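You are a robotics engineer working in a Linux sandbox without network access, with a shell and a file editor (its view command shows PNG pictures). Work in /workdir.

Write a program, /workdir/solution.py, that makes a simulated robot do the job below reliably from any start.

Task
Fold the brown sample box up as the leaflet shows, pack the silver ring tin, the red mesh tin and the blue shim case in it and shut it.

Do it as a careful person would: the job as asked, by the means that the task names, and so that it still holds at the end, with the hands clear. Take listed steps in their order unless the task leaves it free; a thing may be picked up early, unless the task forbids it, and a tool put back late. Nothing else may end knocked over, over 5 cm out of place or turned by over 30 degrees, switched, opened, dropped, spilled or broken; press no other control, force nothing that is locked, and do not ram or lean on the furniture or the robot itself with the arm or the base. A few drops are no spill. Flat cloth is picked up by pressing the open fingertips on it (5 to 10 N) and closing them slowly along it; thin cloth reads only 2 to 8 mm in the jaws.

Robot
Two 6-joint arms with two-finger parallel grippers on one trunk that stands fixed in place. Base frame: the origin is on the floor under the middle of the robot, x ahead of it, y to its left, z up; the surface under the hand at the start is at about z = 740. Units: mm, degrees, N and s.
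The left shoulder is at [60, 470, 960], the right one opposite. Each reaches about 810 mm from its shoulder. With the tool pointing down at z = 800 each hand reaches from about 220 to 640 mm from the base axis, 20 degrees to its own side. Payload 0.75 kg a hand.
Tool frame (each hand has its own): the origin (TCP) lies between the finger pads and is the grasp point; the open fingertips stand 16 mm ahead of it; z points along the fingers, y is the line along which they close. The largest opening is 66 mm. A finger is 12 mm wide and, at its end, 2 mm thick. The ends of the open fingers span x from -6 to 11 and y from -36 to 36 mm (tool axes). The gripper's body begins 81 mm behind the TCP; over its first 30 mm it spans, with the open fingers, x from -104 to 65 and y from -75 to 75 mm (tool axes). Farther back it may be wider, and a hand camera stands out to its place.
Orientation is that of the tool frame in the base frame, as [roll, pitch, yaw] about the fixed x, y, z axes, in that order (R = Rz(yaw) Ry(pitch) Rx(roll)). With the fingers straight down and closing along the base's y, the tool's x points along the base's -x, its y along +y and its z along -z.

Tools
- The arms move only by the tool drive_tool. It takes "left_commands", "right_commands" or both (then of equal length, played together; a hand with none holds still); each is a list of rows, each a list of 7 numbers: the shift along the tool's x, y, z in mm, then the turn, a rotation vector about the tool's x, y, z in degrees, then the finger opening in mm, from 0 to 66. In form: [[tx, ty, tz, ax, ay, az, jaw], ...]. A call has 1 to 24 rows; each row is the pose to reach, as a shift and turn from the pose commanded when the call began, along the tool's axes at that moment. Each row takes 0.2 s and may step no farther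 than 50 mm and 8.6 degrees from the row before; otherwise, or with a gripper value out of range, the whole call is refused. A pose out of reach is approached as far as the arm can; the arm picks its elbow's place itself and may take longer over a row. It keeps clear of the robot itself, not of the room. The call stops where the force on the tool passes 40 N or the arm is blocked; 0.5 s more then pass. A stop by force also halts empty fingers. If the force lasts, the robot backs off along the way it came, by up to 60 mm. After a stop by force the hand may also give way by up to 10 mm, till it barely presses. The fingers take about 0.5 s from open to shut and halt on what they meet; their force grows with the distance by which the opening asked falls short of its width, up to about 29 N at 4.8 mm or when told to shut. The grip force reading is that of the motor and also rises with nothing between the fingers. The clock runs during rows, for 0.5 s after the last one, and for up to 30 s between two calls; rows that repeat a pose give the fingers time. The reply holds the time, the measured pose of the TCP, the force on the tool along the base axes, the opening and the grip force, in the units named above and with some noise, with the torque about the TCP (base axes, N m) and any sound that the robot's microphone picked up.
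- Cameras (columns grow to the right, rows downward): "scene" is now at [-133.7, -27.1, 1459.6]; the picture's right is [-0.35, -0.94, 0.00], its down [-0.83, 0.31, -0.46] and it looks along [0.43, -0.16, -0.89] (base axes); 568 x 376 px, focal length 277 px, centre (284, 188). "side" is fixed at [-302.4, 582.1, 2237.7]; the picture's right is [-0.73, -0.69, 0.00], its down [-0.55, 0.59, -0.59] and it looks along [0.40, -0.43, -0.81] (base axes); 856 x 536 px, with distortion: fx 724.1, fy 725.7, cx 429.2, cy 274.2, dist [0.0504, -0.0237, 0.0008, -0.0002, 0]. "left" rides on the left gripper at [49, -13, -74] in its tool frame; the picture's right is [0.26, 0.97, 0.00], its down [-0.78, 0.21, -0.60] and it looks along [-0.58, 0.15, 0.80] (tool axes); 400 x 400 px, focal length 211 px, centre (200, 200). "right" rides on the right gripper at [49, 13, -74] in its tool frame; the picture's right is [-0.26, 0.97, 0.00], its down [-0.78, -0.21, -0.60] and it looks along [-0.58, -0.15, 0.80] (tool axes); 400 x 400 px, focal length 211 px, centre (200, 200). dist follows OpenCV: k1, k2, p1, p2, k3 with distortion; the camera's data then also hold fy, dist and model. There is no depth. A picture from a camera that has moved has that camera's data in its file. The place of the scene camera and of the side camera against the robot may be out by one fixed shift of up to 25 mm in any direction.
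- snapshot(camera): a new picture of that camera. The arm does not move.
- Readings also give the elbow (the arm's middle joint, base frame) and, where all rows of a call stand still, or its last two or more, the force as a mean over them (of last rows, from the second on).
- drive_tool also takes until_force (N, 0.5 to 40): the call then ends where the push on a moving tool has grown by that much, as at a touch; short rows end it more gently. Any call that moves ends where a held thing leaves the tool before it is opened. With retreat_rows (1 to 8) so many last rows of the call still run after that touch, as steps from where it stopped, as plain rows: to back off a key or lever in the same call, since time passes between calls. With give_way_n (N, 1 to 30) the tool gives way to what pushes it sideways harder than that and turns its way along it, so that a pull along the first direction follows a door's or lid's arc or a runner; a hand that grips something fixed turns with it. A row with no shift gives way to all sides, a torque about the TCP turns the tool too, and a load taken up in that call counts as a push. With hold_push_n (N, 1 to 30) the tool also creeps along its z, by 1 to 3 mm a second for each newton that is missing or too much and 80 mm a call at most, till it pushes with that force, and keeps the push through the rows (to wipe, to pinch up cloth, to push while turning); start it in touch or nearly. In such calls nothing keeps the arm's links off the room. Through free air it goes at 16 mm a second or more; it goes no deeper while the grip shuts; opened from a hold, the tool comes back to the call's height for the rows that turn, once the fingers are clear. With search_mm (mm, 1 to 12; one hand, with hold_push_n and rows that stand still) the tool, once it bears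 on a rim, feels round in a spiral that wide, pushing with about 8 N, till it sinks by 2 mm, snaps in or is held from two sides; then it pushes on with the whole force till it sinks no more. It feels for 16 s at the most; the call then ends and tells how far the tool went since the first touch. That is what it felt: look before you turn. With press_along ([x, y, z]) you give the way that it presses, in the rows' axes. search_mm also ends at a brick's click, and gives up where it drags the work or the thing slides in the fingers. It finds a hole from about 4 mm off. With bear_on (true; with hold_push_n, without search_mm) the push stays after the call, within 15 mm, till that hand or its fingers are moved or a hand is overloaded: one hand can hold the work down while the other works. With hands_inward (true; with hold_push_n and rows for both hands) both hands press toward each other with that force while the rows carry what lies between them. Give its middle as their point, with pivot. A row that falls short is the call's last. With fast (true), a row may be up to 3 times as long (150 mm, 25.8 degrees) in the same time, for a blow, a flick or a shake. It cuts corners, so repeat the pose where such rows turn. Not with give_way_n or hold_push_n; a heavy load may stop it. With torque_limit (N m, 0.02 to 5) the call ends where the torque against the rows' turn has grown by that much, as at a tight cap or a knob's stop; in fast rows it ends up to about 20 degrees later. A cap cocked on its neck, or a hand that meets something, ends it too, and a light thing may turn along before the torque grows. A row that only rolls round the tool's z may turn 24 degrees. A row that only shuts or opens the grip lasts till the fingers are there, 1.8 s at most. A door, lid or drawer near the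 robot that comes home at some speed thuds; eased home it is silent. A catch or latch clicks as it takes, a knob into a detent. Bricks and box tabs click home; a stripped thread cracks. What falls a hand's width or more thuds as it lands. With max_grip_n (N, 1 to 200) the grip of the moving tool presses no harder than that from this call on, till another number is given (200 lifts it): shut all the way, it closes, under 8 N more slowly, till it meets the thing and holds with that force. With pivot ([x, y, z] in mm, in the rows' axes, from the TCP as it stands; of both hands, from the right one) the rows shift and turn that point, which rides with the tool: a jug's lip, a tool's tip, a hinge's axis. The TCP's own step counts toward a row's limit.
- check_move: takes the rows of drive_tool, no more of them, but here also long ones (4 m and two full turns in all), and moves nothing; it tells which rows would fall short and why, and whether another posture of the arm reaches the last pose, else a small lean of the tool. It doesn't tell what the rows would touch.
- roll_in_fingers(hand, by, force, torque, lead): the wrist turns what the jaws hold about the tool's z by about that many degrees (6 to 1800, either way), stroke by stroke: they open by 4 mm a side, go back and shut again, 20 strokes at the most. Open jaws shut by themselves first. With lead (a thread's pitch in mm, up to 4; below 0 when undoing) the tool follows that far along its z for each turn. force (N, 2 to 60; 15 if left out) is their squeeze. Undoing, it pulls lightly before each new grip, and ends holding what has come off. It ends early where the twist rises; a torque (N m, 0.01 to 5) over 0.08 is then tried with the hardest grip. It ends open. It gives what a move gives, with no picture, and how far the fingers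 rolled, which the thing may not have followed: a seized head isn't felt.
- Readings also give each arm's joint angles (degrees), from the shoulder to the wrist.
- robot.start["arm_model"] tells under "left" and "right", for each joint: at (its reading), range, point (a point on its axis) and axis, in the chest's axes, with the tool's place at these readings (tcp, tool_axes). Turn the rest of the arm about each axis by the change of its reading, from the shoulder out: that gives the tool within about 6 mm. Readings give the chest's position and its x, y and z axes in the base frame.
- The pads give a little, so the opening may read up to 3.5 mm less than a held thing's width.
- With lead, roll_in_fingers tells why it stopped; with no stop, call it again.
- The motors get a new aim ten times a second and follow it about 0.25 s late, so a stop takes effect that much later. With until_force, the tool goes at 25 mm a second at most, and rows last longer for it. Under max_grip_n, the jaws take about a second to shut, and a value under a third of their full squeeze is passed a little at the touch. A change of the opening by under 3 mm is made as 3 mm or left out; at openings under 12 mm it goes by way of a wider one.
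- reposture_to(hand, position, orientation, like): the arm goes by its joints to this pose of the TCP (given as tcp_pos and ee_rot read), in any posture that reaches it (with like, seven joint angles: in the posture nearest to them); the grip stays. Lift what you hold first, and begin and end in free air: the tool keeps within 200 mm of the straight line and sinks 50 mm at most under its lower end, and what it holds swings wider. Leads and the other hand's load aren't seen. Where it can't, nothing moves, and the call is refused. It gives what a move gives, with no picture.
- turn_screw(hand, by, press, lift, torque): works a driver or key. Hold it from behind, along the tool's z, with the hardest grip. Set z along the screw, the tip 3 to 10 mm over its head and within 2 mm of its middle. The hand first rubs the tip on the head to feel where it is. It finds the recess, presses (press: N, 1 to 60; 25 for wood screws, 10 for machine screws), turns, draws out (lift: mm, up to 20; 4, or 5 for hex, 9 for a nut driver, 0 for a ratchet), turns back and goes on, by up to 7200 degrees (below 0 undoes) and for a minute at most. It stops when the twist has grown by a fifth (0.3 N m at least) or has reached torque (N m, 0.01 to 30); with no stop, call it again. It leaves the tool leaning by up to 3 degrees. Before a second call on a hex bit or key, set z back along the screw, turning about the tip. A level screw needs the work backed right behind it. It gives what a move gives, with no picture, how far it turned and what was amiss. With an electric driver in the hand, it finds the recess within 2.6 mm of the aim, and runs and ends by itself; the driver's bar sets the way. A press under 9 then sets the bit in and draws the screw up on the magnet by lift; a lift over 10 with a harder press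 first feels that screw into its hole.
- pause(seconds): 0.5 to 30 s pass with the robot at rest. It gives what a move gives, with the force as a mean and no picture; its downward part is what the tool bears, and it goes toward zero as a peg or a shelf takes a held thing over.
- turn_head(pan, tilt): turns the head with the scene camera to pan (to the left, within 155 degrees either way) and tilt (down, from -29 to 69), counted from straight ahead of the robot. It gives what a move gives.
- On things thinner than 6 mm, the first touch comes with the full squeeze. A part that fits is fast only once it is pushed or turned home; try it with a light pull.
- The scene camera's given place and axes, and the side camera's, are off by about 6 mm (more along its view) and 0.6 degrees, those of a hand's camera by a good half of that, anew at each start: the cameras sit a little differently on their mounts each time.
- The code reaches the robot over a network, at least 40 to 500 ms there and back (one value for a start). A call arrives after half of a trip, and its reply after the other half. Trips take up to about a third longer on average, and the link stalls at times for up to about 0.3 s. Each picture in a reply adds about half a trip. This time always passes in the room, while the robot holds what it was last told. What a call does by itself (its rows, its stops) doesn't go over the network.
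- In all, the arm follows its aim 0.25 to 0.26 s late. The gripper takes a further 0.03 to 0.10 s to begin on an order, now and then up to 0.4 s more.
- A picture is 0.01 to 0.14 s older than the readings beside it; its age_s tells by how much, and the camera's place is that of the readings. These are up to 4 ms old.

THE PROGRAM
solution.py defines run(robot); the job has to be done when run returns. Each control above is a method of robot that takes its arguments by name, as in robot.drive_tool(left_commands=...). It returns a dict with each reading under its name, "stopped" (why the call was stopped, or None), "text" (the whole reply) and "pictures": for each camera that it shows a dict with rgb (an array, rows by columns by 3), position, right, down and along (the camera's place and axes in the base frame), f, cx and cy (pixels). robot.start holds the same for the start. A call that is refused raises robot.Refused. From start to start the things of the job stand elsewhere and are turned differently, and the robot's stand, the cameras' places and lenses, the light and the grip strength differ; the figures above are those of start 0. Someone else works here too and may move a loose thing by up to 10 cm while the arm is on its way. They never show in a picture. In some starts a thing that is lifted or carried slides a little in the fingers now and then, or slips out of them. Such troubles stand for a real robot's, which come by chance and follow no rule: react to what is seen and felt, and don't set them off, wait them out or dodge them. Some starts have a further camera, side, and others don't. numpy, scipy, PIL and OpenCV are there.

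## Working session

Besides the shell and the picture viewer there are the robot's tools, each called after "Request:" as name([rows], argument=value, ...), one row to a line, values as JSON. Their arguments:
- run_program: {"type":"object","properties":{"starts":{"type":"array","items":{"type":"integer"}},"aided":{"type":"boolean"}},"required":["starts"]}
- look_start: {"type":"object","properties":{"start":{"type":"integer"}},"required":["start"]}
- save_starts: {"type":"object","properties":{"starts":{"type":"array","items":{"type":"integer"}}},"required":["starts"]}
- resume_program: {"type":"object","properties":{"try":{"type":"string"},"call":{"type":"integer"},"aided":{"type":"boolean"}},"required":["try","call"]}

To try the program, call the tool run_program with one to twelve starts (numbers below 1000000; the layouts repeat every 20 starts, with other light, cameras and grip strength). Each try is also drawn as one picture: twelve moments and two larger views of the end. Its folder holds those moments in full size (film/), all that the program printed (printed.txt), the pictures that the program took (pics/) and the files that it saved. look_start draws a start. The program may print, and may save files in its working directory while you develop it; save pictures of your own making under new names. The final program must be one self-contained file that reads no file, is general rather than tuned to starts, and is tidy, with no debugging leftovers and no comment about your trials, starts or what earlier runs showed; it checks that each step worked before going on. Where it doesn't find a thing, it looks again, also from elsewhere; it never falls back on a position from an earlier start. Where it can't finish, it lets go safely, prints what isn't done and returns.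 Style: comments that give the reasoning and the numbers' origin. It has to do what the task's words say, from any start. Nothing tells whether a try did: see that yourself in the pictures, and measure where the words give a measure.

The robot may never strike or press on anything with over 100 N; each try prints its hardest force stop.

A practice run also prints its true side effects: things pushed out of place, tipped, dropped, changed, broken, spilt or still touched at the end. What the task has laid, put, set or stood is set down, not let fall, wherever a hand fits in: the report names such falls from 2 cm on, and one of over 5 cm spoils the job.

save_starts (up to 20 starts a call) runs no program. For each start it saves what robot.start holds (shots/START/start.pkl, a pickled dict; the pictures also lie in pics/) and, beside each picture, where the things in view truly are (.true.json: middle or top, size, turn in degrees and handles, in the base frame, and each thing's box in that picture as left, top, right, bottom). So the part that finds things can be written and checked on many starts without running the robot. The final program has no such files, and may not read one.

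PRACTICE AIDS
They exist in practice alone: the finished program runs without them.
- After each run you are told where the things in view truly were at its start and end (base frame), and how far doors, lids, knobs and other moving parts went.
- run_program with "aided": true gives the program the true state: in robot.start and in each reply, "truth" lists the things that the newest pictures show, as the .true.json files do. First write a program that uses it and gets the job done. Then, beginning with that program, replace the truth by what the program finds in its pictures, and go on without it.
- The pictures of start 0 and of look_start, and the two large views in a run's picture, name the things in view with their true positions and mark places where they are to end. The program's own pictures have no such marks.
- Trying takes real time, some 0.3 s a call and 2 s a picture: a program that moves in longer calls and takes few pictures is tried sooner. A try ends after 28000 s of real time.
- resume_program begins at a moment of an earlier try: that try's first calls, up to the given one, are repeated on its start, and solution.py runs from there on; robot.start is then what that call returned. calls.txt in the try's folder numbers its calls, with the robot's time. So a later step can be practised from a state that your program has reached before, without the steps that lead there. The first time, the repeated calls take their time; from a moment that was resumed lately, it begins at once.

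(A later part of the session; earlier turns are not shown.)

```bash
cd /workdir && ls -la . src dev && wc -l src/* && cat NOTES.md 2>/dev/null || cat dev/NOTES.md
```

```text
.:
total 56
drwxr-xr-x  8 agent agent 4096 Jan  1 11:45 .
drwxr-xr-x 22 root  root  4096 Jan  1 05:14 ..
-rw-r--r--  1 agent agent 1429 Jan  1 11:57 NOTES.md
-rwxr-xr-x  1 agent agent   54 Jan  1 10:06 build.sh
drwxr-xr-x  3 agent agent 4096 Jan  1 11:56 dev
-rw-r--r--  1 agent agent 1262 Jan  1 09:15 geo0.py
-rwxr-xr-x  1 agent agent   71 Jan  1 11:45 lg.sh
-rw-r--r--  1 agent agent  805 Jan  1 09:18 mont.py
drwxr-xr-x  2 agent agent 4096 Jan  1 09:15 pics
drwxr-xr-x 24 agent agent 4096 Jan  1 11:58 runs
drwxr-xr-x 22 agent agent 4096 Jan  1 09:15 shots
-rw-r--r--  1 agent agent 1985 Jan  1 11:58 solution.py
drwxr-xr-x  2 agent agent 4096 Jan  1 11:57 src
drwxr-xr-x  3 agent agent 4096 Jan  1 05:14 start0

dev:
total 196
drwxr-xr-x 3 agent agent  4096 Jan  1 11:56 .
drwxr-xr-x 8 agent agent  4096 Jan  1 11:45 ..
drwxr-xr-x 2 agent agent  4096 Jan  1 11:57 __pycache__
-rw-r--r-- 1 agent agent  5691 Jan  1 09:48 ba.py
-rw-r--r-- 1 agent agent  3755 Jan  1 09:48 ba007.pkl
-rw-r--r-- 1 agent agent  2100 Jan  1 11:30 dry.py
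-rw-r--r-- 1 agent agent  3101 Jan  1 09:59 fing.py
-rw-r--r-- 1 agent agent  5223 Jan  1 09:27 fit007.pkl
-rw-r--r-- 1 agent agent  3813 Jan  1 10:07 harness.py
-rw-r--r-- 1 agent agent 17758 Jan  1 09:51 kin1.pkl
-rw-r--r-- 1 agent agent   727 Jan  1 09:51 kin1.py
-rw-r--r-- 1 agent agent  1710 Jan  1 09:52 kin2.py
-rw-r--r-- 1 agent agent  3840 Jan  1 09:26 outline.py
-rw-r--r-- 1 agent agent  1028 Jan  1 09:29 sag.py
-rw-r--r-- 1 agent agent 65251 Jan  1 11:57 sol.py
-rw-r--r-- 1 agent agent   816 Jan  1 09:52 t1.py
-rw-r--r-- 1 agent agent   702 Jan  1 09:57 t2.py
-rw-r--r-- 1 agent agent  1071 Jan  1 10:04 t3.py
-rw-r--r-- 1 agent agent  1800 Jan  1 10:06 t4.py
-rw-r--r-- 1 agent agent  2140 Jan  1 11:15 t5.py
-rw-r--r-- 1 agent agent   658 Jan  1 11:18 t6.py
-rw-r--r-- 1 agent agent  1013 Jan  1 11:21 t7.py
-rw-r--r-- 1 agent agent   590 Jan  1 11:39 t8.py
-rw-r--r-- 1 agent agent  1019 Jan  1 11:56 t9.py
-rw-r--r-- 1 agent agent  1248 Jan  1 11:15 util.py
-rw-r--r-- 1 agent agent  9507 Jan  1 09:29 xlib.py

src:
total 92
drwxr-xr-x 2 agent agent  4096 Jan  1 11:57 .
drwxr-xr-x 8 agent agent  4096 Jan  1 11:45 ..
-rw-r--r-- 1 agent agent  2134 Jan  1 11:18 10_geometry.py
-rw-r--r-- 1 agent agent 13104 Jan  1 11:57 20_arm.py
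-rw-r--r-- 1 agent agent  6404 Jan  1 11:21 30_box.py
-rw-r--r-- 1 agent agent 11473 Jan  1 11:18 40_vision.py
-rw-r--r-- 1 agent agent  5021 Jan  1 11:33 50_items.py
-rw-r--r-- 1 agent agent  4853 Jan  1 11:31 60_job.py
-rw-r--r-- 1 agent agent  9512 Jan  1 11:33 62_items.py
-rw-r--r-- 1 agent agent  5212 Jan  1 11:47 64_hold.py
-rw-r--r-- 1 agent agent  7538 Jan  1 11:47 66_fold.py
   83 src/10_geometry.py
  266 src/20_arm.py
  134 src/30_box.py
  220 src/40_vision.py
   90 src/50_items.py
  104 src/60_job.py
  187 src/62_items.py
   91 src/64_hold.py
  142 src/66_fold.py
 1317 total
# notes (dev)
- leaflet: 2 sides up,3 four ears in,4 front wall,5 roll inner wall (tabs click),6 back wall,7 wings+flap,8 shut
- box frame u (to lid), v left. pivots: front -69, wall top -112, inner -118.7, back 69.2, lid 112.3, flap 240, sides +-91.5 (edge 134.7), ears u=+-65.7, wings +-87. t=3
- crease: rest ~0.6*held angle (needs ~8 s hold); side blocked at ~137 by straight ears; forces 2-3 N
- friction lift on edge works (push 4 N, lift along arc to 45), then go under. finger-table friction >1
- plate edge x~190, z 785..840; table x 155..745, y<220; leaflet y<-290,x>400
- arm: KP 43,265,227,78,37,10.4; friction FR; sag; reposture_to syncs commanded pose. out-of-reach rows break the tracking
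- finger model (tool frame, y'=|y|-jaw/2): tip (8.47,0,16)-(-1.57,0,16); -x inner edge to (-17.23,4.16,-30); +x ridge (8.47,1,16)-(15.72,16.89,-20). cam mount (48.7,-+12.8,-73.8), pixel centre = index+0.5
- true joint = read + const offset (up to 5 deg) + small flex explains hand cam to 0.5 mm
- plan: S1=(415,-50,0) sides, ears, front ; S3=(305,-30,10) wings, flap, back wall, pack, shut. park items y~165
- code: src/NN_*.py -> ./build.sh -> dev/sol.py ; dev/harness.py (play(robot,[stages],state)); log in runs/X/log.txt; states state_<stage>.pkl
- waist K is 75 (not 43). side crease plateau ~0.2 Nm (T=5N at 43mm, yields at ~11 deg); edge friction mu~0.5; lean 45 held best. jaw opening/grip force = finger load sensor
```

```bash
cd /workdir && cat src/10_geometry.py src/20_arm.py
```

```text
import cv2
import numpy as np
from scipy.ndimage import map_coordinates
from scipy.spatial import cKDTree
from scipy.spatial.transform import Rotation


class Trouble(Exception):
    """A step could not be done or did not take."""


class Stopped(Trouble):
    """The robot ended a move early."""


# ---------------------------------------------------------------- geometry

def vec(*values):
    return np.array(values, float)


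X, Y, Z = np.eye(3)
NO_FORCE = np.zeros(3)


def unit(v):
    return v / np.linalg.norm(v, axis=-1, keepdims=True)


def cos(degrees):
    return np.cos(np.radians(degrees))


def sin(degrees):
    return np.sin(np.radians(degrees))


def wrap(angle, period=360.0):
    return (angle + period / 2) % period - period / 2


def turn(axis, degrees):
    """Rotation matrix about a unit axis."""
    x, y, z = axis
    k = np.array([[0, -z, y], [z, 0, -x], [-y, x, 0]])
    return np.eye(3) + sin(degrees) * k + (1 - cos(degrees)) * k @ k


def from_rotvec(degrees):
    return Rotation.from_rotvec(degrees, degrees=True).as_matrix()


def to_rotvec(matrix):
    return Rotation.from_matrix(matrix).as_rotvec(degrees=True)


def heading(v):
    return np.degrees(np.arctan2(v[1], v[0]))


def level(direction):
    """Horizontal unit vector with this heading."""
    return vec(cos(direction), sin(direction), 0)


def tool(yaw, lean=0.0, toward=0.0):
    """Fingers down, the camera looking along heading `yaw`; then the wrist is
    leant over by `lean` toward the heading `toward`."""
    return turn(level(toward + 90), lean) @ turn(Z, yaw) @ np.diag([-1.0, 1.0, -1.0])


def gauss_newton(residuals, start, rounds, weights=None):
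    """Small least-squares solver; also gives the information matrix."""
    x = np.array(start, float)
    for _ in range(rounds):
        error = residuals(x)
        slope = np.array([(residuals(x + 1e-3 * d) - error) / 1e-3 for d in np.eye(len(x))]).T
        w = np.ones(len(error)) if weights is None else weights(error)
        information = slope.T @ (slope * w[:, None])
        x -= np.linalg.solve(information, slope.T @ (w * error))
    return x, information


# ---------------------------------------------------------------- the arms

# Link lengths and the upper arm's crank angle, from the robot's arm model.
UPPER_ARM, FOREARM, HAND, CRANK = 305.9, 300.0, 199.8, 11.31
TIP = 16.0          # the fingertips stand this far ahead of the TCP
TIP_X = 3.5         # middle of the 10 mm wide fingertip, along the tool's x
OPEN = 66.0
# The joints are springs with friction. Stiffness (N m/rad), the lag that
# friction causes (degrees) and the sag (degrees per N m of weight) were
# identified from commanded against read joint angles.
STIFFNESS = vec(75, 265, 227, 78, 37, 10.4)
FRICTION_LAG = vec(0.24, 0.62, 0.46, 0.1, 0.08, 0.21)
SAG = vec(0, 0.147, 0.157, 0.3, 0.3, 0)


class Pose:
    """Where a hand is to be: TCP, axes, finger opening and the force it is to exert."""

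    def __init__(self, p, axes, jaw=OPEN, force=NO_FORCE):
        self.p, self.axes, self.jaw, self.force = np.array(p, float), axes, jaw, force

    def but(self, shift=NO_FORCE, jaw=None, force=None):
        return Pose(self.p + shift, self.axes, self.jaw if jaw is None else jaw,
                    self.force if force is None else force)

    def at_height(self, z):
        return self.but(Z * (z - self.p[2]), force=NO_FORCE)

    def tip(self, finger=0):
        return self.p + self.axes @ vec(TIP_X, finger * self.jaw / 2, TIP)


def tip_at(point, axes, jaw=OPEN, finger=0, force=NO_FORCE):
    """Pose that puts a fingertip (+1 or -1 along the tool's y; 0: midway) on a point."""
    return Pose(point - axes @ vec(TIP_X, finger * jaw / 2, TIP), axes, jaw, force)


class Arm:
    """Kinematics, calibration and command bookkeeping of one arm."""

    def __init__(self, name):
        self.name = name
        self.side = 1 if name == "left" else -1
        self.shoulder = vec(60, 470 * self.side, 960)
        self.offset = np.zeros(6)       # true minus read joint angles
        self.mount = np.zeros(6)        # the camera's shift and turn on its mount
        self.going = np.zeros(6)        # which way each joint last moved
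        self.trim = np.zeros(6)         # correction learnt from the readings
        self.aim = self.joints = self.commanded = self.read = self.opening = None

    def forward(self, q):
        """TCP, tool axes and each joint's (point, axis)."""
        waist = turn(Z, q[0])
        elbow = self.shoulder + UPPER_ARM * waist @ vec(sin(q[1] + CRANK), 0, cos(q[1] + CRANK))
        fore = waist @ turn(Y, q[1] + q[2] - 90)
        wrist = elbow + FOREARM * fore[:, 0]
        rolled = fore @ turn(X, q[3])
        hand = rolled @ turn(Y, q[4]) @ turn(X, q[5])
        axes = np.stack([-hand[:, 2], hand[:, 1], hand[:, 0]], 1)
        links = [(self.shoulder, Z), (self.shoulder, waist[:, 1]), (elbow, waist[:, 1]),
                 (wrist, fore[:, 0]), (wrist, rolled[:, 1]), (wrist, hand[:, 0])]
        return wrist + HAND * axes[:, 2], axes, links

    def inverse(self, p, axes):
        w = p - HAND * axes[:, 2] - self.shoulder
        d = min(np.linalg.norm(w), UPPER_ARM + FOREARM - 1e-6)
        rise = np.degrees(np.arctan2(w[2], np.hypot(w[0], w[1])))
        upper, lower = (np.degrees(np.arccos((a * a + d * d - b * b) / (2 * a * d)))
                        for a, b in ((UPPER_ARM, FOREARM), (FOREARM, UPPER_ARM)))
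        shoulder, slope = 90 - rise - upper - CRANK, lower - rise
        fore = turn(Z, heading(w)) @ turn(Y, slope)
        z = fore.T @ axes[:, 2]
        roll, pitch = heading([-z[2], z[1]]), np.degrees(np.arccos(np.clip(z[0], -1, 1)))
        x = (fore @ turn(X, roll) @ turn(Y, pitch)).T @ axes[:, 0]
        return vec(heading(w), shoulder, slope + 90 - shoulder, roll, pitch, heading([-x[2], x[1]]))

    def weight_torque(self, q):
        """Torque of the links' weight on each joint (N m)."""
        _, axes, links = self.forward(q)
        elbow, wrist = links[2][0], links[3][0]
        masses = ((self.shoulder + 0.7 * (elbow - self.shoulder), 0.8, 2),
                  (elbow + 0.55 * (wrist - elbow), 0.73, 3), (wrist + 120 * axes[:, 2], 0.85, 6))
        torque = np.zeros(6)
        for centre, kg, borne_by in masses:
            for j, (point, axis) in enumerate(links[:borne_by]):
                lever = (centre - point) / 1000
                torque[j] += 9.81 * kg * (lever[0] * axis[1] - lever[1] * axis[0])
        return torque

    def reading_for(self, pose):
        """The joint readings at which the hand truly has this pose."""
        return self.inverse(pose.p, pose.axes) - self.offset

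    def spare(self, pose):
        """Degrees left to the nearest joint limit, stretched elbow or straight wrist."""
        q = self.reading_for(pose)
        return min(68 - q[1], q[2] - 36, 172 - q[2], 150 - abs(q[3]), q[4] - 8, 122 - q[4], 168 - abs(q[5]))

    def true_pose(self, read=None, offset=None):
        read = self.read if read is None else read
        offset = self.offset if offset is None else offset
        p, axes, _ = self.forward(read + offset)
        return Pose(p, axes, self.opening)

    def command_for(self, pose):
        """Next command: leads the aim by the sag, the friction's lag and the spring
        travel that the wanted force needs."""
        q = self.reading_for(pose)
        self.going = np.clip(self.going + (q - self.joints) / 0.15, -1, 1)
        self.trim = self.trim * np.exp(-np.abs(q - self.joints).max() / 12)
        self.joints = q
        tip = pose.tip()
        push = [np.cross(axis, tip - point) @ pose.force / 1000 for point, axis in self.forward(q)[2]]
        lead = -SAG * self.weight_torque(q) + FRICTION_LAG * self.going + np.degrees(push / STIFFNESS)
        return self.forward(q + lead + self.trim)[:2]

    def between(self, start, end, step):
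        """Evenly spaced poses on the straight way to `end`, within the limits of a row."""
        spin = to_rotvec(start.axes.T @ end.axes)
        swing = np.abs(self.reading_for(end) - self.reading_for(start)).max()
        count = 1 + int(max(np.linalg.norm(end.p - start.p) / step, np.linalg.norm(spin) / 6.5, swing / 12,
                            np.linalg.norm(end.force - start.force) / 3))
        return [Pose(start.p + (end.p - start.p) * f, start.axes @ from_rotvec(spin * f), end.jaw,
                     start.force + (end.force - start.force) * f) for f in np.arange(1, count + 1) / count]

    def swing(self, start, end):
        """Poses along the way by the joints, which never winds the wrist the wrong way round."""
        a, b = (self.inverse(pose.p, pose.axes) for pose in (start, end))
        count = 1 + int(max(np.abs(b - a).max() / 5, np.linalg.norm(end.p - start.p) / 30))
        return [Pose(*self.forward(a + (b - a) * f)[:2], end.jaw) for f in np.arange(1, count + 1) / count]

    def camera(self, pose=None, mount=None):
        """The hand camera for a true tool pose; its nominal mount is the task's."""
        pose = self.true_pose() if pose is None else pose
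        mount = self.mount if mount is None else mount
        s = self.side
        axes = np.array([[0.2562 * s, -0.7757, -0.5769], [0.9666, 0.2056 * s, 0.1526 * s], [0, -0.5968, 0.8024]])
        return Camera(pose.p + pose.axes @ (vec(48.7, -12.8 * s, -73.8) + mount[:3]),
                      pose.axes @ from_rotvec(mount[3:]) @ axes)


def finger_points(pose, fingers=(1, -1)):
    """Points along the four edges of the tapering fingers, which toe in by 5 degrees."""
    back = np.r_[0:40:2.0, 40:85:8.0]
    edges = [np.stack([x + flare * back, s * (pose.jaw / 2 + y + taper * back), TIP - back], 1)
             for s in fingers for x, flare in ((-1.6, -0.34), (8.5, 0.2)) for y, taper in ((0, 0.09), (2, 0.38))]
    return pose.p + np.vstack(edges) @ pose.axes.T


# Rail, the bracket on one side of it, the camera on the other, and the wrist (tool axes).
BODY = np.vstack([np.stack(np.meshgrid(*[np.linspace(a, b, 2 + int((b - a) / 18)) for a, b in block]), -1).reshape(-1, 3)
                  for block in (((-35, 30), (-75, 75), (-115, -81)), ((-104, -35), (-25, 25), (-135, -81)),
                                ((35, 65), (-28, 28), (-100, -70)), ((-35, 35), (-35, 35), (-225, -115)))])


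def hand_points(pose):
    return np.vstack([finger_points(pose), pose.p + BODY @ pose.axes.T])


def gap(points, others):
    return cKDTree(points).query(others)[0].min()


def clear_of_room(arm, pose, margin):
    """Whether the hand and forearm keep off the robot's own overhanging base plate, the
    wall behind the bench and the corner of the bench where the leaflet leans."""
    links = arm.forward(arm.inverse(pose.p, pose.axes))[2]
    forearm = np.linspace(links[2][0], links[3][0], 6)
    x, y, z = np.vstack([hand_points(pose), forearm + 35 * X, forearm - 35 * Y]).T
    plate = (x < 178 + margin) & (z < 845 + margin)
    leaflet = (y < -305 + margin) & (x > 410 - margin + 0.3 * (z - TABLE)) & (z < 1005 + margin)
    return not (plate | leaflet | (x > 740 - margin)).any()


class Rig:
    """Both arms on the robot: turns true poses into drive_tool rows."""

    def __init__(self, robot):
        self.robot = robot
        self.left, self.right = self.arms = Arm("left"), Arm("right")
        self.take(robot.start)
        for arm in self.arms:
            self.restart(arm)

    def take(self, reply):
        self.reply = reply
        for arm in self.arms:
            axes = Rotation.from_euler("xyz", reply[arm.name + "_ee_rot"], degrees=True).as_matrix()
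            arm.read = arm.inverse(vec(*reply[arm.name + "_tcp_pos"]), axes)
            arm.opening = reply[arm.name + "_opening"]

    def restart(self, arm):
        """After a stop the robot counts its rows from the measured pose."""
        jaw = arm.opening if arm.aim is None else arm.aim.jaw
        arm.aim = arm.true_pose().but(jaw=min(jaw, OPEN))
        arm.joints, arm.commanded = arm.read, arm.forward(arm.read)[:2]

    def pin(self, arm, pose):
        """Go to a pose given outright, so that the commanded pose is known exactly."""
        p, axes = arm.command_for(pose)
        self.take(self.robot.reposture_to(
            hand=arm.name, position=p.tolist(),
            orientation=Rotation.from_matrix(axes).as_euler("xyz", degrees=True).tolist()))
        arm.aim, arm.commanded = pose.but(jaw=arm.aim.jaw), (p, axes)

    def play(self, paths, **options):
        """Play one pose a row, for one or both arms."""
        for arm, path in paths.items():
            if min(map(arm.spare, path)) < -4:
                raise Trouble(f"a pose is out of the {arm.name} arm's reach")
        length = max(map(len, paths.values()))
        for first in range(0, length, 24):
            rows = {}
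            for arm, path in paths.items():
                p0, axes0 = arm.commanded
                rows[arm.name + "_commands"] = arm_rows = []
                for k in range(first, min(first + 24, length)):
                    arm.aim = path[min(k, len(path) - 1)]
                    p, axes = arm.commanded = arm.command_for(arm.aim)
                    arm_rows.append([*(axes0.T @ (p - p0)).tolist(), *to_rotvec(axes0.T @ axes).tolist(),
                                     float(np.clip(arm.aim.jaw, 0, OPEN))])
            self.take(self.robot.drive_tool(**rows, **options))
            if self.reply["stopped"]:
                for arm in paths:
                    self.restart(arm)
                raise Stopped(self.reply["stopped"])

    @staticmethod
    def line(arm, poses, step, start=None):
        path, last = [], start or arm.aim
        for pose in poses:
            path += arm.between(last, pose, step)
            last = pose
        return path

    def move(self, arm, *poses, step=25.0, **options):
        """Straight moves through these poses, `step` mm a row."""
        self.play({arm: self.line(arm, poses, step)}, **options)

    def settle(self, arm, tolerance=1.2):
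        """In free air: correct the command if the readings show the hand off its aim. A joint
        that fell short is led farther; one that ran past is turned round against its friction."""
        for _ in range(2):
            if np.linalg.norm(arm.true_pose().tip() - arm.aim.but(jaw=arm.opening).tip()) < tolerance:
                return
            error = arm.joints - arm.read
            error[np.abs(error) < 0.1] = 0
            arm.trim = arm.trim + np.where(error * arm.going > 0, 0.7 * error, 0) * (1, 1, 1, 0.4, 1, 0.4)
            arm.going = np.where(error != 0, np.sign(error), arm.going)
            self.play({arm: [arm.aim] * 2})

    def pause(self, seconds):
        self.take(self.robot.pause(seconds=seconds))

    def picture(self, arm):
        shot = self.robot.snapshot(camera=arm.name)["pictures"][arm.name]
        camera = arm.camera()
        camera.lens = shot["f"], shot["cx"], shot["cy"]
        return Picture(shot["rgb"], camera)

    def overview(self):
        shot = self.robot.snapshot(camera="scene")["pictures"]["scene"]
        axes = np.stack([shot["right"], shot["down"], shot["along"]], 1)
        return Picture(shot["rgb"], Camera(vec(*shot["position"]), axes, (shot["f"], shot["cx"], shot["cy"])))
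```

```bash
cd /workdir && cat src/30_box.py src/40_vision.py src/50_items.py
```

```text
# ---------------------------------------------------------------- the box

CARD = 3.0
TABLE = 740.0


def across(half):
    """Whole outline of a panel that is symmetric about the box's long axis."""
    return half + [(u, -v) for u, v in reversed(half)]


def die_line():
    """The flat blank: u runs from the base's middle toward the lid, v to the left (mm,
    measured in rectified pictures). name: (parent, a point of the hinge, the way the
    panel leaves it, outline)."""
    panels = {
        "base": (None, (0, 0), (1, 0), across([(69.2, 91.5), (-69, 91.5)])),
        "front": ("base", (-69, 0), (-1, 0), across([(-69, 92.7), (-112, 92.7)])),
        "top": ("front", (-112, 0), (-1, 0), across([(-112, 88.7), (-118.7, 88.3)])),
        "inner": ("top", (-118.7, 0), (-1, 0),
                  across([(-118.7, 88.3), (-159, 85.6), (-159, 67), (-162, 65), (-162, 35), (-159, 33)])),
        "back": ("base", (69.2, 0), (1, 0), across([(112.3, 91), (69.2, 91)])),
        "lid": ("back", (112.3, 0), (1, 0), across([(240.1, 86.8), (112.3, 86.8)])),
        "flap": ("lid", (240.1, 0), (1, 0), across([(275.1, 70.3), (240.1, 82.5)]))}
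    for name, s in (("left", 1), ("right", -1)):
        for part, parent, hinge, way, outline in (
                ("side", "base", (0, 91.5), (0, 1), [(65.7, 91.5), (65.7, 134.2), (-65.7, 134.2), (-65.7, 91.5)]),
                ("front ear", f"{name} side", (-65.7, 113.5), (-1, 0),
                 [(-65.7, 95), (-65.7, 132.3), (-100.8, 132.3), (-120.8, 122.3), (-120.8, 95)]),
                ("back ear", f"{name} side", (65.7, 113.5), (1, 0),
                 [(116.5, 94.5), (116.5, 122.5), (97, 132.3), (65.7, 132.3), (65.7, 94.5)]),
                ("wing", "lid", (185, 87), (0, 1),
                 [(233.2, 87), (220.4, 121.7), (157.9, 121.7), (142.1, 113.6), (130.5, 105.4),
                  (123.1, 97.1), (119.8, 87)])):
            panels[f"{name} {part}"] = (parent, (hinge[0], hinge[1] * s), (way[0], way[1] * s),
                                        [(u, v * s) for u, v in outline[::s]])
    return {name: Panel(*data) for name, data in panels.items()}


class Panel:
    """One stiff panel, in flat coordinates on the card's middle plane."""

    def __init__(self, parent, hinge, way, outline):
        self.parent, self.hinge, self.way = parent, vec(*hinge, 0), vec(*way, 0)
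        self.axis = np.cross(self.way, Z)       # a positive turn lifts the panel
        self.corners = np.array([(u, v, 0.0) for u, v in outline])
        self.width = ((self.corners - self.hinge) @ self.way).max()
        points, tangents = [], []
        for a, b in zip(self.corners, np.roll(self.corners, -1, 0)):
            length = np.linalg.norm(b - a)
            if length > 8:
                places = np.linspace(3, length - 3, 1 + int((length - 6) / 5))
                points += [a + (b - a) * d / length for d in places]
                tangents += [(b - a) / length] * len(places)
        self.rim, self.tangent = np.array(points), np.array(tangents)
        self.outward = np.cross(self.tangent, Z)
        low, high = self.corners.min(0), self.corners.max(0)
        inside = [(u, v, 0) for u in np.arange(low[0], high[0], 7) for v in np.arange(low[1], high[1], 7)
                  if cv2.pointPolygonTest(np.float32(outline), (u, v), False) > 0]
        self.grid = np.array([*inside, *self.rim, *self.corners])


PANELS = die_line()


class Box:
    """The box as it is believed to be: its base's place on the table and each crease's angle."""

    def __init__(self, x, y, yaw, angles=None):
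        self.place = vec(x, y, yaw)
        self.angles = dict.fromkeys(PANELS, 0.0) if angles is None else dict(angles)

    def but(self, place=None, **angles):
        return Box(*(self.place if place is None else place), {**self.angles, **angles})

    @property
    def yaw(self):
        return self.place[2]

    def point(self, u, v, height=0.0):
        return vec(*self.place[:2], TABLE) + turn(Z, self.yaw) @ vec(u, v, height)

    def local(self, point):
        return (point - self.point(0, 0)) @ turn(Z, self.yaw)

    def frames(self):
        """name: (rotation, shift) that take a panel's flat coordinates into the room."""
        frames = {"base": (turn(Z, self.yaw), self.point(0, 0, CARD / 2))}
        for name, panel in PANELS.items():
            if panel.parent:
                rotation, shift = frames[panel.parent]
                fold = turn(panel.axis, self.angles[name])
                frames[name] = rotation @ fold, shift + rotation @ (panel.hinge - fold @ panel.hinge)
        return frames

    def on(self, name, out, along=0.0, above=0.0):
        """A point of a panel: `out` from its hinge, `along` it, `above` its middle plane."""
        panel = PANELS[name]
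        rotation, shift = self.frames()[name]
        return shift + rotation @ (panel.hinge + out * panel.way + along * np.abs(panel.axis) + above * Z)

    def way(self, name):
        return self.frames()[name][0] @ PANELS[name].way

    def normal(self, name):
        return self.frames()[name][0][:, 2]

    def points(self, raised=False):
        """Points over all panels, or only over what stands up from the table."""
        points = np.vstack([PANELS[name].grid @ rotation.T + shift
                            for name, (rotation, shift) in self.frames().items()])
        return points[points[:, 2] > TABLE + 5] if raised else points

    def rims(self):
        """Points round each panel's middle plane, and the same with tangents, outward
        directions and normals."""
        parts = []
        for name, (rotation, shift) in self.frames().items():
            panel = PANELS[name]
            parts.append(np.stack([panel.rim @ rotation.T + shift, panel.tangent @ rotation.T,
                                   panel.outward @ rotation.T, 0 * panel.rim + rotation[:, 2]]))
        return np.concatenate(parts, 1)

    def cover(self, camera, shape):
        """Mask of the pixels that the box covers."""
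        mask = np.zeros(shape, np.uint8)
        for name, (rotation, shift) in self.frames().items():
            for face in (-CARD / 2, CARD / 2):
                corners = camera.in_front((PANELS[name].corners + face * Z) @ rotation.T + shift)
                if len(corners) > 2:
                    cv2.fillPoly(mask, [np.int32((camera.project(corners) - 0.5) * 4)], 1, shift=2)
        return mask


# ---------------------------------------------------------------- seeing

class Camera:
    """A pinhole camera; the columns of `axes` are right, down and along."""

    def __init__(self, position, axes, lens=(211.0, 200.0, 200.0)):
        self.position, self.axes, self.lens = position, axes, lens

    def depth(self, points):
        return (points - self.position) @ self.axes[:, 2]

    def project(self, points):
        p = (points - self.position) @ self.axes
        return p[..., :2] / np.maximum(p[..., 2:], 1.0) * self.lens[0] + self.lens[1:]

    def in_front(self, polygon, near=15.0):
        """The part of a polygon that lies in front of the camera."""
        kept, depth = [], self.depth(polygon) - near
        for a, b, da, db in zip(polygon, np.roll(polygon, -1, 0), depth, np.roll(depth, -1)):
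            if da > 0:
                kept.append(a)
            if da * db < 0:
                kept.append(a + (b - a) * da / (da - db))
        return np.array(kept)

    def moved(self, change):
        """Shifted (mm) and turned (degrees) along the room's axes."""
        return Camera(self.position + change[:3], from_rotvec(change[3:]) @ self.axes, self.lens)

    def normals(self, points, tangents):
        """Pixels of edge points, and the picture's unit normals to the edge there."""
        pixels = self.project(points)
        t = self.project(points + 0.1 * tangents) - pixels
        return pixels, unit(np.stack([-t[:, 1], t[:, 0]], 1) + 1e-12)


class Picture:
    """A picture with its camera and the colour measures that the searches use."""

    def __init__(self, rgb, camera):
        self.rgb, self.camera = np.asarray(rgb, np.float32), camera
        self.light = self.rgb.mean(2)
        # Card is the only large thing with much more red than blue, in sun or shade.
        self.brown = (self.rgb[..., 0] - self.rgb[..., 2]) / (3 * self.light + 30)
        # The robot and its fingers are nearly black.
        self.dark = 0.42 * np.percentile(self.light, 92)

    def plan(self, image, centre, half, pitch, height):
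        """The image seen from straight above on a level plane: rows along x, columns
        along y. What the picture does not show is NaN."""
        x, y = (np.arange(-int(h / pitch), int(h / pitch) + 1) * pitch + c for c, h in zip(centre, half))
        points = np.stack(np.broadcast_arrays(x[:, None], y[None, :], height), -1)
        return sample(image, self.camera.project(points)), x, y


def sample(image, pixels):
    return map_coordinates(image, [pixels[..., 1] - 0.5, pixels[..., 0] - 0.5], order=1, cval=np.nan)


def strongest_drop(image, pixels, normals, reach):
    """Along each normal: where the image falls most steeply, and by how much over 3 px."""
    places = np.arange(-reach - 2, reach + 2.01, 0.5)
    line = sample(image, pixels[:, None] + places[None, :, None] * normals[:, None])
    drop = np.nan_to_num(line[:, :-8] + line[:, 2:-6] - line[:, 6:-2] - line[:, 8:]) / 2
    best = drop.argmax(1)
    inner = np.clip(best, 1, drop.shape[1] - 2)
    a, b, c = (drop[np.arange(len(best)), inner + k] for k in (-1, 0, 1))
    shift = places[4:-4][inner] + 0.25 * (a - c) / np.minimum(a - 2 * b + c, -1e-6)
    return pixels + shift[:, None] * normals, np.where(best == inner, b, 0)


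def cauchy(scale, priors):
    """Robust weights for edge residuals; the last `priors` residuals keep their weight."""
    def weights(error):
        w = 1 / (1 + (error / scale) ** 2)
        w[-priors:] = 1
        return w
    return weights


def search_blank(picture, box, reach, yaws):
    """Coarse search for the box round its believed place: the best match of its
    silhouette with the brown of the picture. Gives the place and the match (1 is perfect)."""
    pitch, half = 3.0, 330.0
    brown, x, y = picture.plan(picture.brown, box.place[:2], (half + reach,) * 2, pitch, TABLE + CARD)
    light = picture.plan(picture.light, box.place[:2], (half + reach,) * 2, pitch, TABLE + CARD)[0]
    seen = np.nan_to_num(light) > picture.dark
    near = seen & (np.hypot(x[:, None] - box.place[0] - 50, y[None, :] - box.place[1]) < 260 + reach / 2)
    if near.sum() < 300:
        return box.place, 0.0
    low, high = np.percentile(brown[near], (12, 93))
    card = np.where(seen, np.clip((2 * brown - low - high) / max(high - low, 0.06) * 2, -1, 1), 0).astype(np.float32)
    size = 2 * int(half / pitch) + 1
    above = Camera(vec(0, 0, TABLE + 1e5), np.array([[0, 1, 0], [1, 0, 0], [0, 0, -1.0]]),
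                   (1e5 / pitch, size / 2, size / 2))
    best = (-1.0, box.place)
    for yaw in yaws:
        inside = np.float32(box.but((0, 0, yaw)).cover(above, (size, size)))
        border = cv2.dilate(inside, np.ones((17, 17))) - inside
        match = cv2.matchTemplate(card, inside - 1.5 * border, cv2.TM_CCORR)
        shown = cv2.matchTemplate(np.float32(seen), inside + 1.5 * border, cv2.TM_CCORR)
        match /= shown + 0.1 * inside.sum()
        i, j = np.unravel_index(match.argmax(), match.shape)
        best = max(best, (match[i, j], vec(x[i + size // 2], y[j + size // 2], yaw)), key=lambda b: b[0])
    return best[1], best[0]


class Outline:
    """The box's silhouette against the bench, as expected and as found in one picture."""

    def __init__(self, picture, camera, box, reach):
        points, tangents, outward, normal = box.rims()
        pixels, normals = camera.normals(points, tangents)
        normals *= np.sign(((camera.project(points + 0.1 * outward) - pixels) * normals).sum(1))[:, None]
        # Of the card's two faces, the one that shows farther out makes the silhouette.
        self.face = CARD / 2 * np.sign(((camera.project(points + 0.1 * normal) - pixels) * normals).sum(1))
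        pixels = camera.project(points + self.face[:, None] * normal)
        cover = box.cover(camera, picture.light.shape).astype(np.float32)
        free = np.all([sample(cover, pixels + d * normals) < 0.5 for d in (2.5, 5)], 0)
        expected = free & (camera.depth(points) > 25) & (sample(picture.light, pixels + 3 * normals) > picture.dark)
        found, drop = strongest_drop(picture.brown, pixels, normals, reach)
        self.good = expected & (drop > 0.035) & (sample(picture.light, found + 3 * normals) > picture.dark)
        self.expected, self.found, self.normals = expected, found[self.good], normals[self.good]

    def error(self, camera, box):
        points, _, _, normal = box.rims()[:, self.good]
        pixels = camera.project(points + self.face[self.good, None] * normal)
        return ((pixels - self.found) * self.normals).sum(1)


def fit_camera(picture, camera, box, reaches):
    """The camera's pose from a box that is known. Also gives the covariance of that
    pose and the number of outline points that agree with it to a pixel."""
    change, spread = np.zeros(6), vec(15, 15, 15, 4, 4, 4)
    for reach in reaches:
        outline = Outline(picture, camera.moved(change), box, reach)
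        if outline.good.sum() < 20:
            return camera, None, 0
        change, information = gauss_newton(
            lambda c: np.r_[outline.error(camera.moved(c), box), c / spread], change, 3, cauchy(max(reach / 5, 0.6), 6))
    camera = camera.moved(change)
    return camera, np.linalg.inv(information), int((np.abs(outline.error(camera, box)) < 1).sum())


def fit_place(picture, box, reaches=(12, 7, 4, 3)):
    """The box's place, and the angles of its raised panels, from one calibrated picture.
    Also gives the share of the expected outline that agrees, and that in points."""
    raised = [name for name, angle in box.angles.items() if abs(angle) > 5]
    spread = np.r_[15, 15, 5, np.full(len(raised), 2.0)]

    def changed(c):
        return box.but(box.place + c[:3], **{name: box.angles[name] + d for name, d in zip(raised, c[3:])})
    change = np.zeros(len(spread))
    for reach in reaches:
        outline = Outline(picture, picture.camera, changed(change), reach)
        if outline.good.sum() < 15:
            return box, 0.0, 0
        change, _ = gauss_newton(lambda c: np.r_[outline.error(picture.camera, changed(c)), c / spread],
                                 change, 2, cauchy(max(reach / 5, 1.0), len(spread)))
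    agreeing = int((np.abs(outline.error(picture.camera, changed(change))) < 2).sum())
    return changed(change), agreeing / outline.expected.sum(), agreeing


def finger_edges(jaw):
    """Three straight silhouette edges of each finger (tool axes; measured in the hand
    pictures), as points with tangents that keep the finger on one side."""
    points, tangents = [], []
    for a, b, places in ((vec(8.47, 0, TIP), vec(-1.57, 0, TIP), np.linspace(0.25, 0.75, 6)),
                         (vec(-1.57, 0, TIP), vec(-17.23, 4.16, -30), np.linspace(0.08, 0.9, 14)),
                         (vec(15.72, 16.89, -20), vec(8.47, 1, TIP), np.linspace(0.1, 0.92, 14))):
        for s in (1, -1):
            points += [(a + (b - a) * f + Y * jaw / 2) * (1, s, 1) for f in places]
            tangents += [s * unit(b - a) * (1, s, 1)] * len(places)
    return np.array(points), np.array(tangents)


MOUNT_SPREAD = vec(3.3, 3.3, 3.3, 0.3, 0.3, 0.3)     # a good half of 6 mm and 0.6 degrees


def fit_mount(arm, shots):
    """How the camera sits on the hand, from the fingers in (picture, opening) pairs."""
    hand, mount = Pose(np.zeros(3), np.eye(3)), np.zeros(6)
    for reach in (18, 10, 6, 3, 3):
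        edges = []
        for picture, jaw in shots:
            points, tangents = finger_edges(jaw)
            pixels, normals = arm.camera(hand, mount).normals(points, tangents)
            found, rise = strongest_drop(-picture.light, pixels, normals, reach)
            good = (rise > 25) & (sample(picture.light, found - 3 * normals) < picture.dark)
            edges.append((points[good], found[good], normals[good]))
        points, found, normals = map(np.vstack, zip(*edges))

        def residuals(m):
            return np.r_[((arm.camera(hand, m).project(points) - found) * normals).sum(1), m / MOUNT_SPREAD]
        mount, _ = gauss_newton(residuals, mount, 3, cauchy(max(reach / 4, 0.6), 6))
    if (np.abs(residuals(mount)[:-6]) < 0.7).sum() < 40:
        raise Trouble(f"the {arm.name} camera does not show its fingers clearly")
    return mount


def fit_offsets(arms, views, place):
    """Both arms' joint offsets and the blank's place, from the camera poses measured
    against the blank: (arm, joint readings, blank's place used, camera, covariance)."""
    play = np.diag(vec(0.5, 0.5, 0.5, 0.15, 0.15, 0.15) ** 2)       # backlash in the joints
    spread = np.tile(vec(2, 1.5, 1.5, 4, 4, 4), 2)
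    whitening = [np.linalg.inv(np.linalg.cholesky(view[4] + play)) for view in views]

    def residuals(x):
        errors = []
        for (arm, read, used, camera, _), white in zip(views, whitening):
            model = arm.camera(arm.true_pose(read, x[:12].reshape(2, 6)[arms.index(arm)]))
            back = turn(Z, used[2] - x[14])
            position = back @ (model.position - vec(*x[12:14], 0)) + vec(*used[:2], 0)
            errors.append(white @ np.r_[position - camera.position, to_rotvec(back @ model.axes @ camera.axes.T)])
        return np.r_[np.concatenate(errors), x[:12] / spread, (x[12:] - place) / (25, 25, 5)]
    x, _ = gauss_newton(residuals, np.r_[arms[0].offset, arms[1].offset, place], 4, cauchy(3.0, 15))
    arms[0].offset, arms[1].offset = x[:6], x[6:12]
    return x[12:], np.abs(residuals(x)[:-15]).reshape(-1, 6).max(1)


# ---------------------------------------------------------------- the things to pack

THICK = 18.0        # all three are this high
SEEN = 0.25         # a true match scores 0.75 or more from near by, a false one under 0.15


class Item:
    """A thing to pack, known by the coloured band on its top. `band` holds that band's
    inner and outer radius, or for the oblong case its inner and outer half sizes."""

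    def __init__(self, name, colour, width, length, band):
        self.name, self.colour, self.width, self.length, self.band = name, colour, width, length, band
        self.round = width == length
        self.white_rim = self.round and band[1] < width / 2 - 3
        self.place = None           # x, y and the heading across its width
        self.floor = TABLE

    def centre(self):
        return vec(*self.place[:2], self.floor + THICK / 2)

    def points(self, place=None):
        """Points over its top and foot."""
        x, y, yaw = self.place if place is None else place
        a, b = (g.ravel() for g in np.meshgrid(np.linspace(-1, 1, 9), np.linspace(-1, 1, 9)))
        if self.round:
            shrink = np.maximum(abs(a), abs(b)) / np.maximum(np.hypot(a, b), 1e-9)
            a, b = a * shrink, b * shrink
        flat = np.stack([a * self.width / 2, b * self.length / 2, 0 * a], 1) @ turn(Z, yaw).T
        return np.vstack([flat + vec(x, y, self.floor + h) for h in (0, THICK / 2, THICK)])

    def pattern(self, pitch, yaw):
        """Kernel that gives the band's mean less that of the white top beside it."""
        steps = np.arange(-int(38 / pitch), int(38 / pitch) + 1) * pitch
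        x, y = steps[:, None], steps[None, :]
        a, b = abs(x * cos(yaw) + y * sin(yaw)), abs(y * cos(yaw) - x * sin(yaw))

        def within(size):
            beyond = np.hypot(a, b) - size if self.round else np.maximum(a - size[0], b - size[1])
            return np.clip(0.5 - beyond / pitch, 0, 1)
        band = within(self.band[1]) - within(self.band[0])
        white = within(self.band[0]) - within(np.subtract(self.band[0], 6))
        if self.white_rim:
            white = white + within(self.width / 2 - 1) - within(self.band[1])
        return np.float32(band / band.sum() - white / white.sum())

    def match(self, picture, tint, centre, half, pitch, yaws, floor):
        """Pattern match over a window of the plane of the item's top: the map of the
        best score, of the heading that gave it, and the map's x and y."""
        plan, x, y = picture.plan(tint, centre, np.add(half, 38), pitch, floor + THICK)
        yaws = np.zeros(1) if self.round else yaws
        scores = np.array([cv2.matchTemplate(np.float32(np.nan_to_num(plan)), self.pattern(pitch, yaw), cv2.TM_CCORR)
                           for yaw in yaws])
        margin = int(38 / pitch)
        return scores.max(0), yaws[scores.argmax(0)], x[margin:-margin], y[margin:-margin]

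    def all_round(self, picture, tint, place, floor):
        """Contrast of the band that two thirds of its way round reach (the ring tin's
        band has a gap); this tells one blue thing from the other."""
        ways = np.array([level(a) for a in range(0, 360, 10)])

        def round_at(size):
            reach = size if self.round else 1 / (np.abs(ways[:, :2]) / size).max(1, keepdims=True)
            points = (ways * reach) @ turn(Z, place[2]).T + vec(*place[:2], floor + THICK)
            return np.nan_to_num(sample(tint, picture.camera.project(points)))
        beside = round_at(np.subtract(self.band[0], 3.5))
        if self.white_rim:
            beside = np.maximum(beside, round_at(self.band[1] + 3.5))
        return np.percentile(round_at(np.mean(self.band, 0)) - beside, 35)

    def search(self, picture, centre, half, floor=TABLE):
        """The item's place within a window, and how well it matches there."""
        red, green, blue = np.moveaxis(picture.rgb, 2, 0)
        # Taking off a share of green-against-blue keeps the brown card from counting as red.
        tint = blue - red if self.colour == "blue" else red - green - 0.7 * np.abs(green - blue)
        tint = tint / (3 * picture.light + 30)
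        neutral = np.median(tint[picture.light >= np.percentile(picture.light, 85)])
        tint = np.clip((tint - neutral) / 0.2, 0, 1)
        coarse, yaws, x, y = self.match(picture, tint, centre, half, 1.5, np.arange(-90, 90, 7.5), floor)
        found = []
        for _ in range(4):
            i, j = np.unravel_index(coarse.argmax(), coarse.shape)
            fine, fine_yaws, fine_x, fine_y = self.match(picture, tint, (x[i], y[j]), (3, 3), 0.5,
                                                         yaws[i, j] + np.arange(-6, 6.1, 1), floor)
            k = np.unravel_index(fine.argmax(), fine.shape)
            place = vec(fine_x[k[0]], fine_y[k[1]], fine_yaws[k])
            found.append((place, self.all_round(picture, tint, place, floor)))
            coarse[np.hypot(x[:, None] - x[i], y[None, :] - y[j]) < 15] = -1
        return max(found, key=lambda f: f[1])
```

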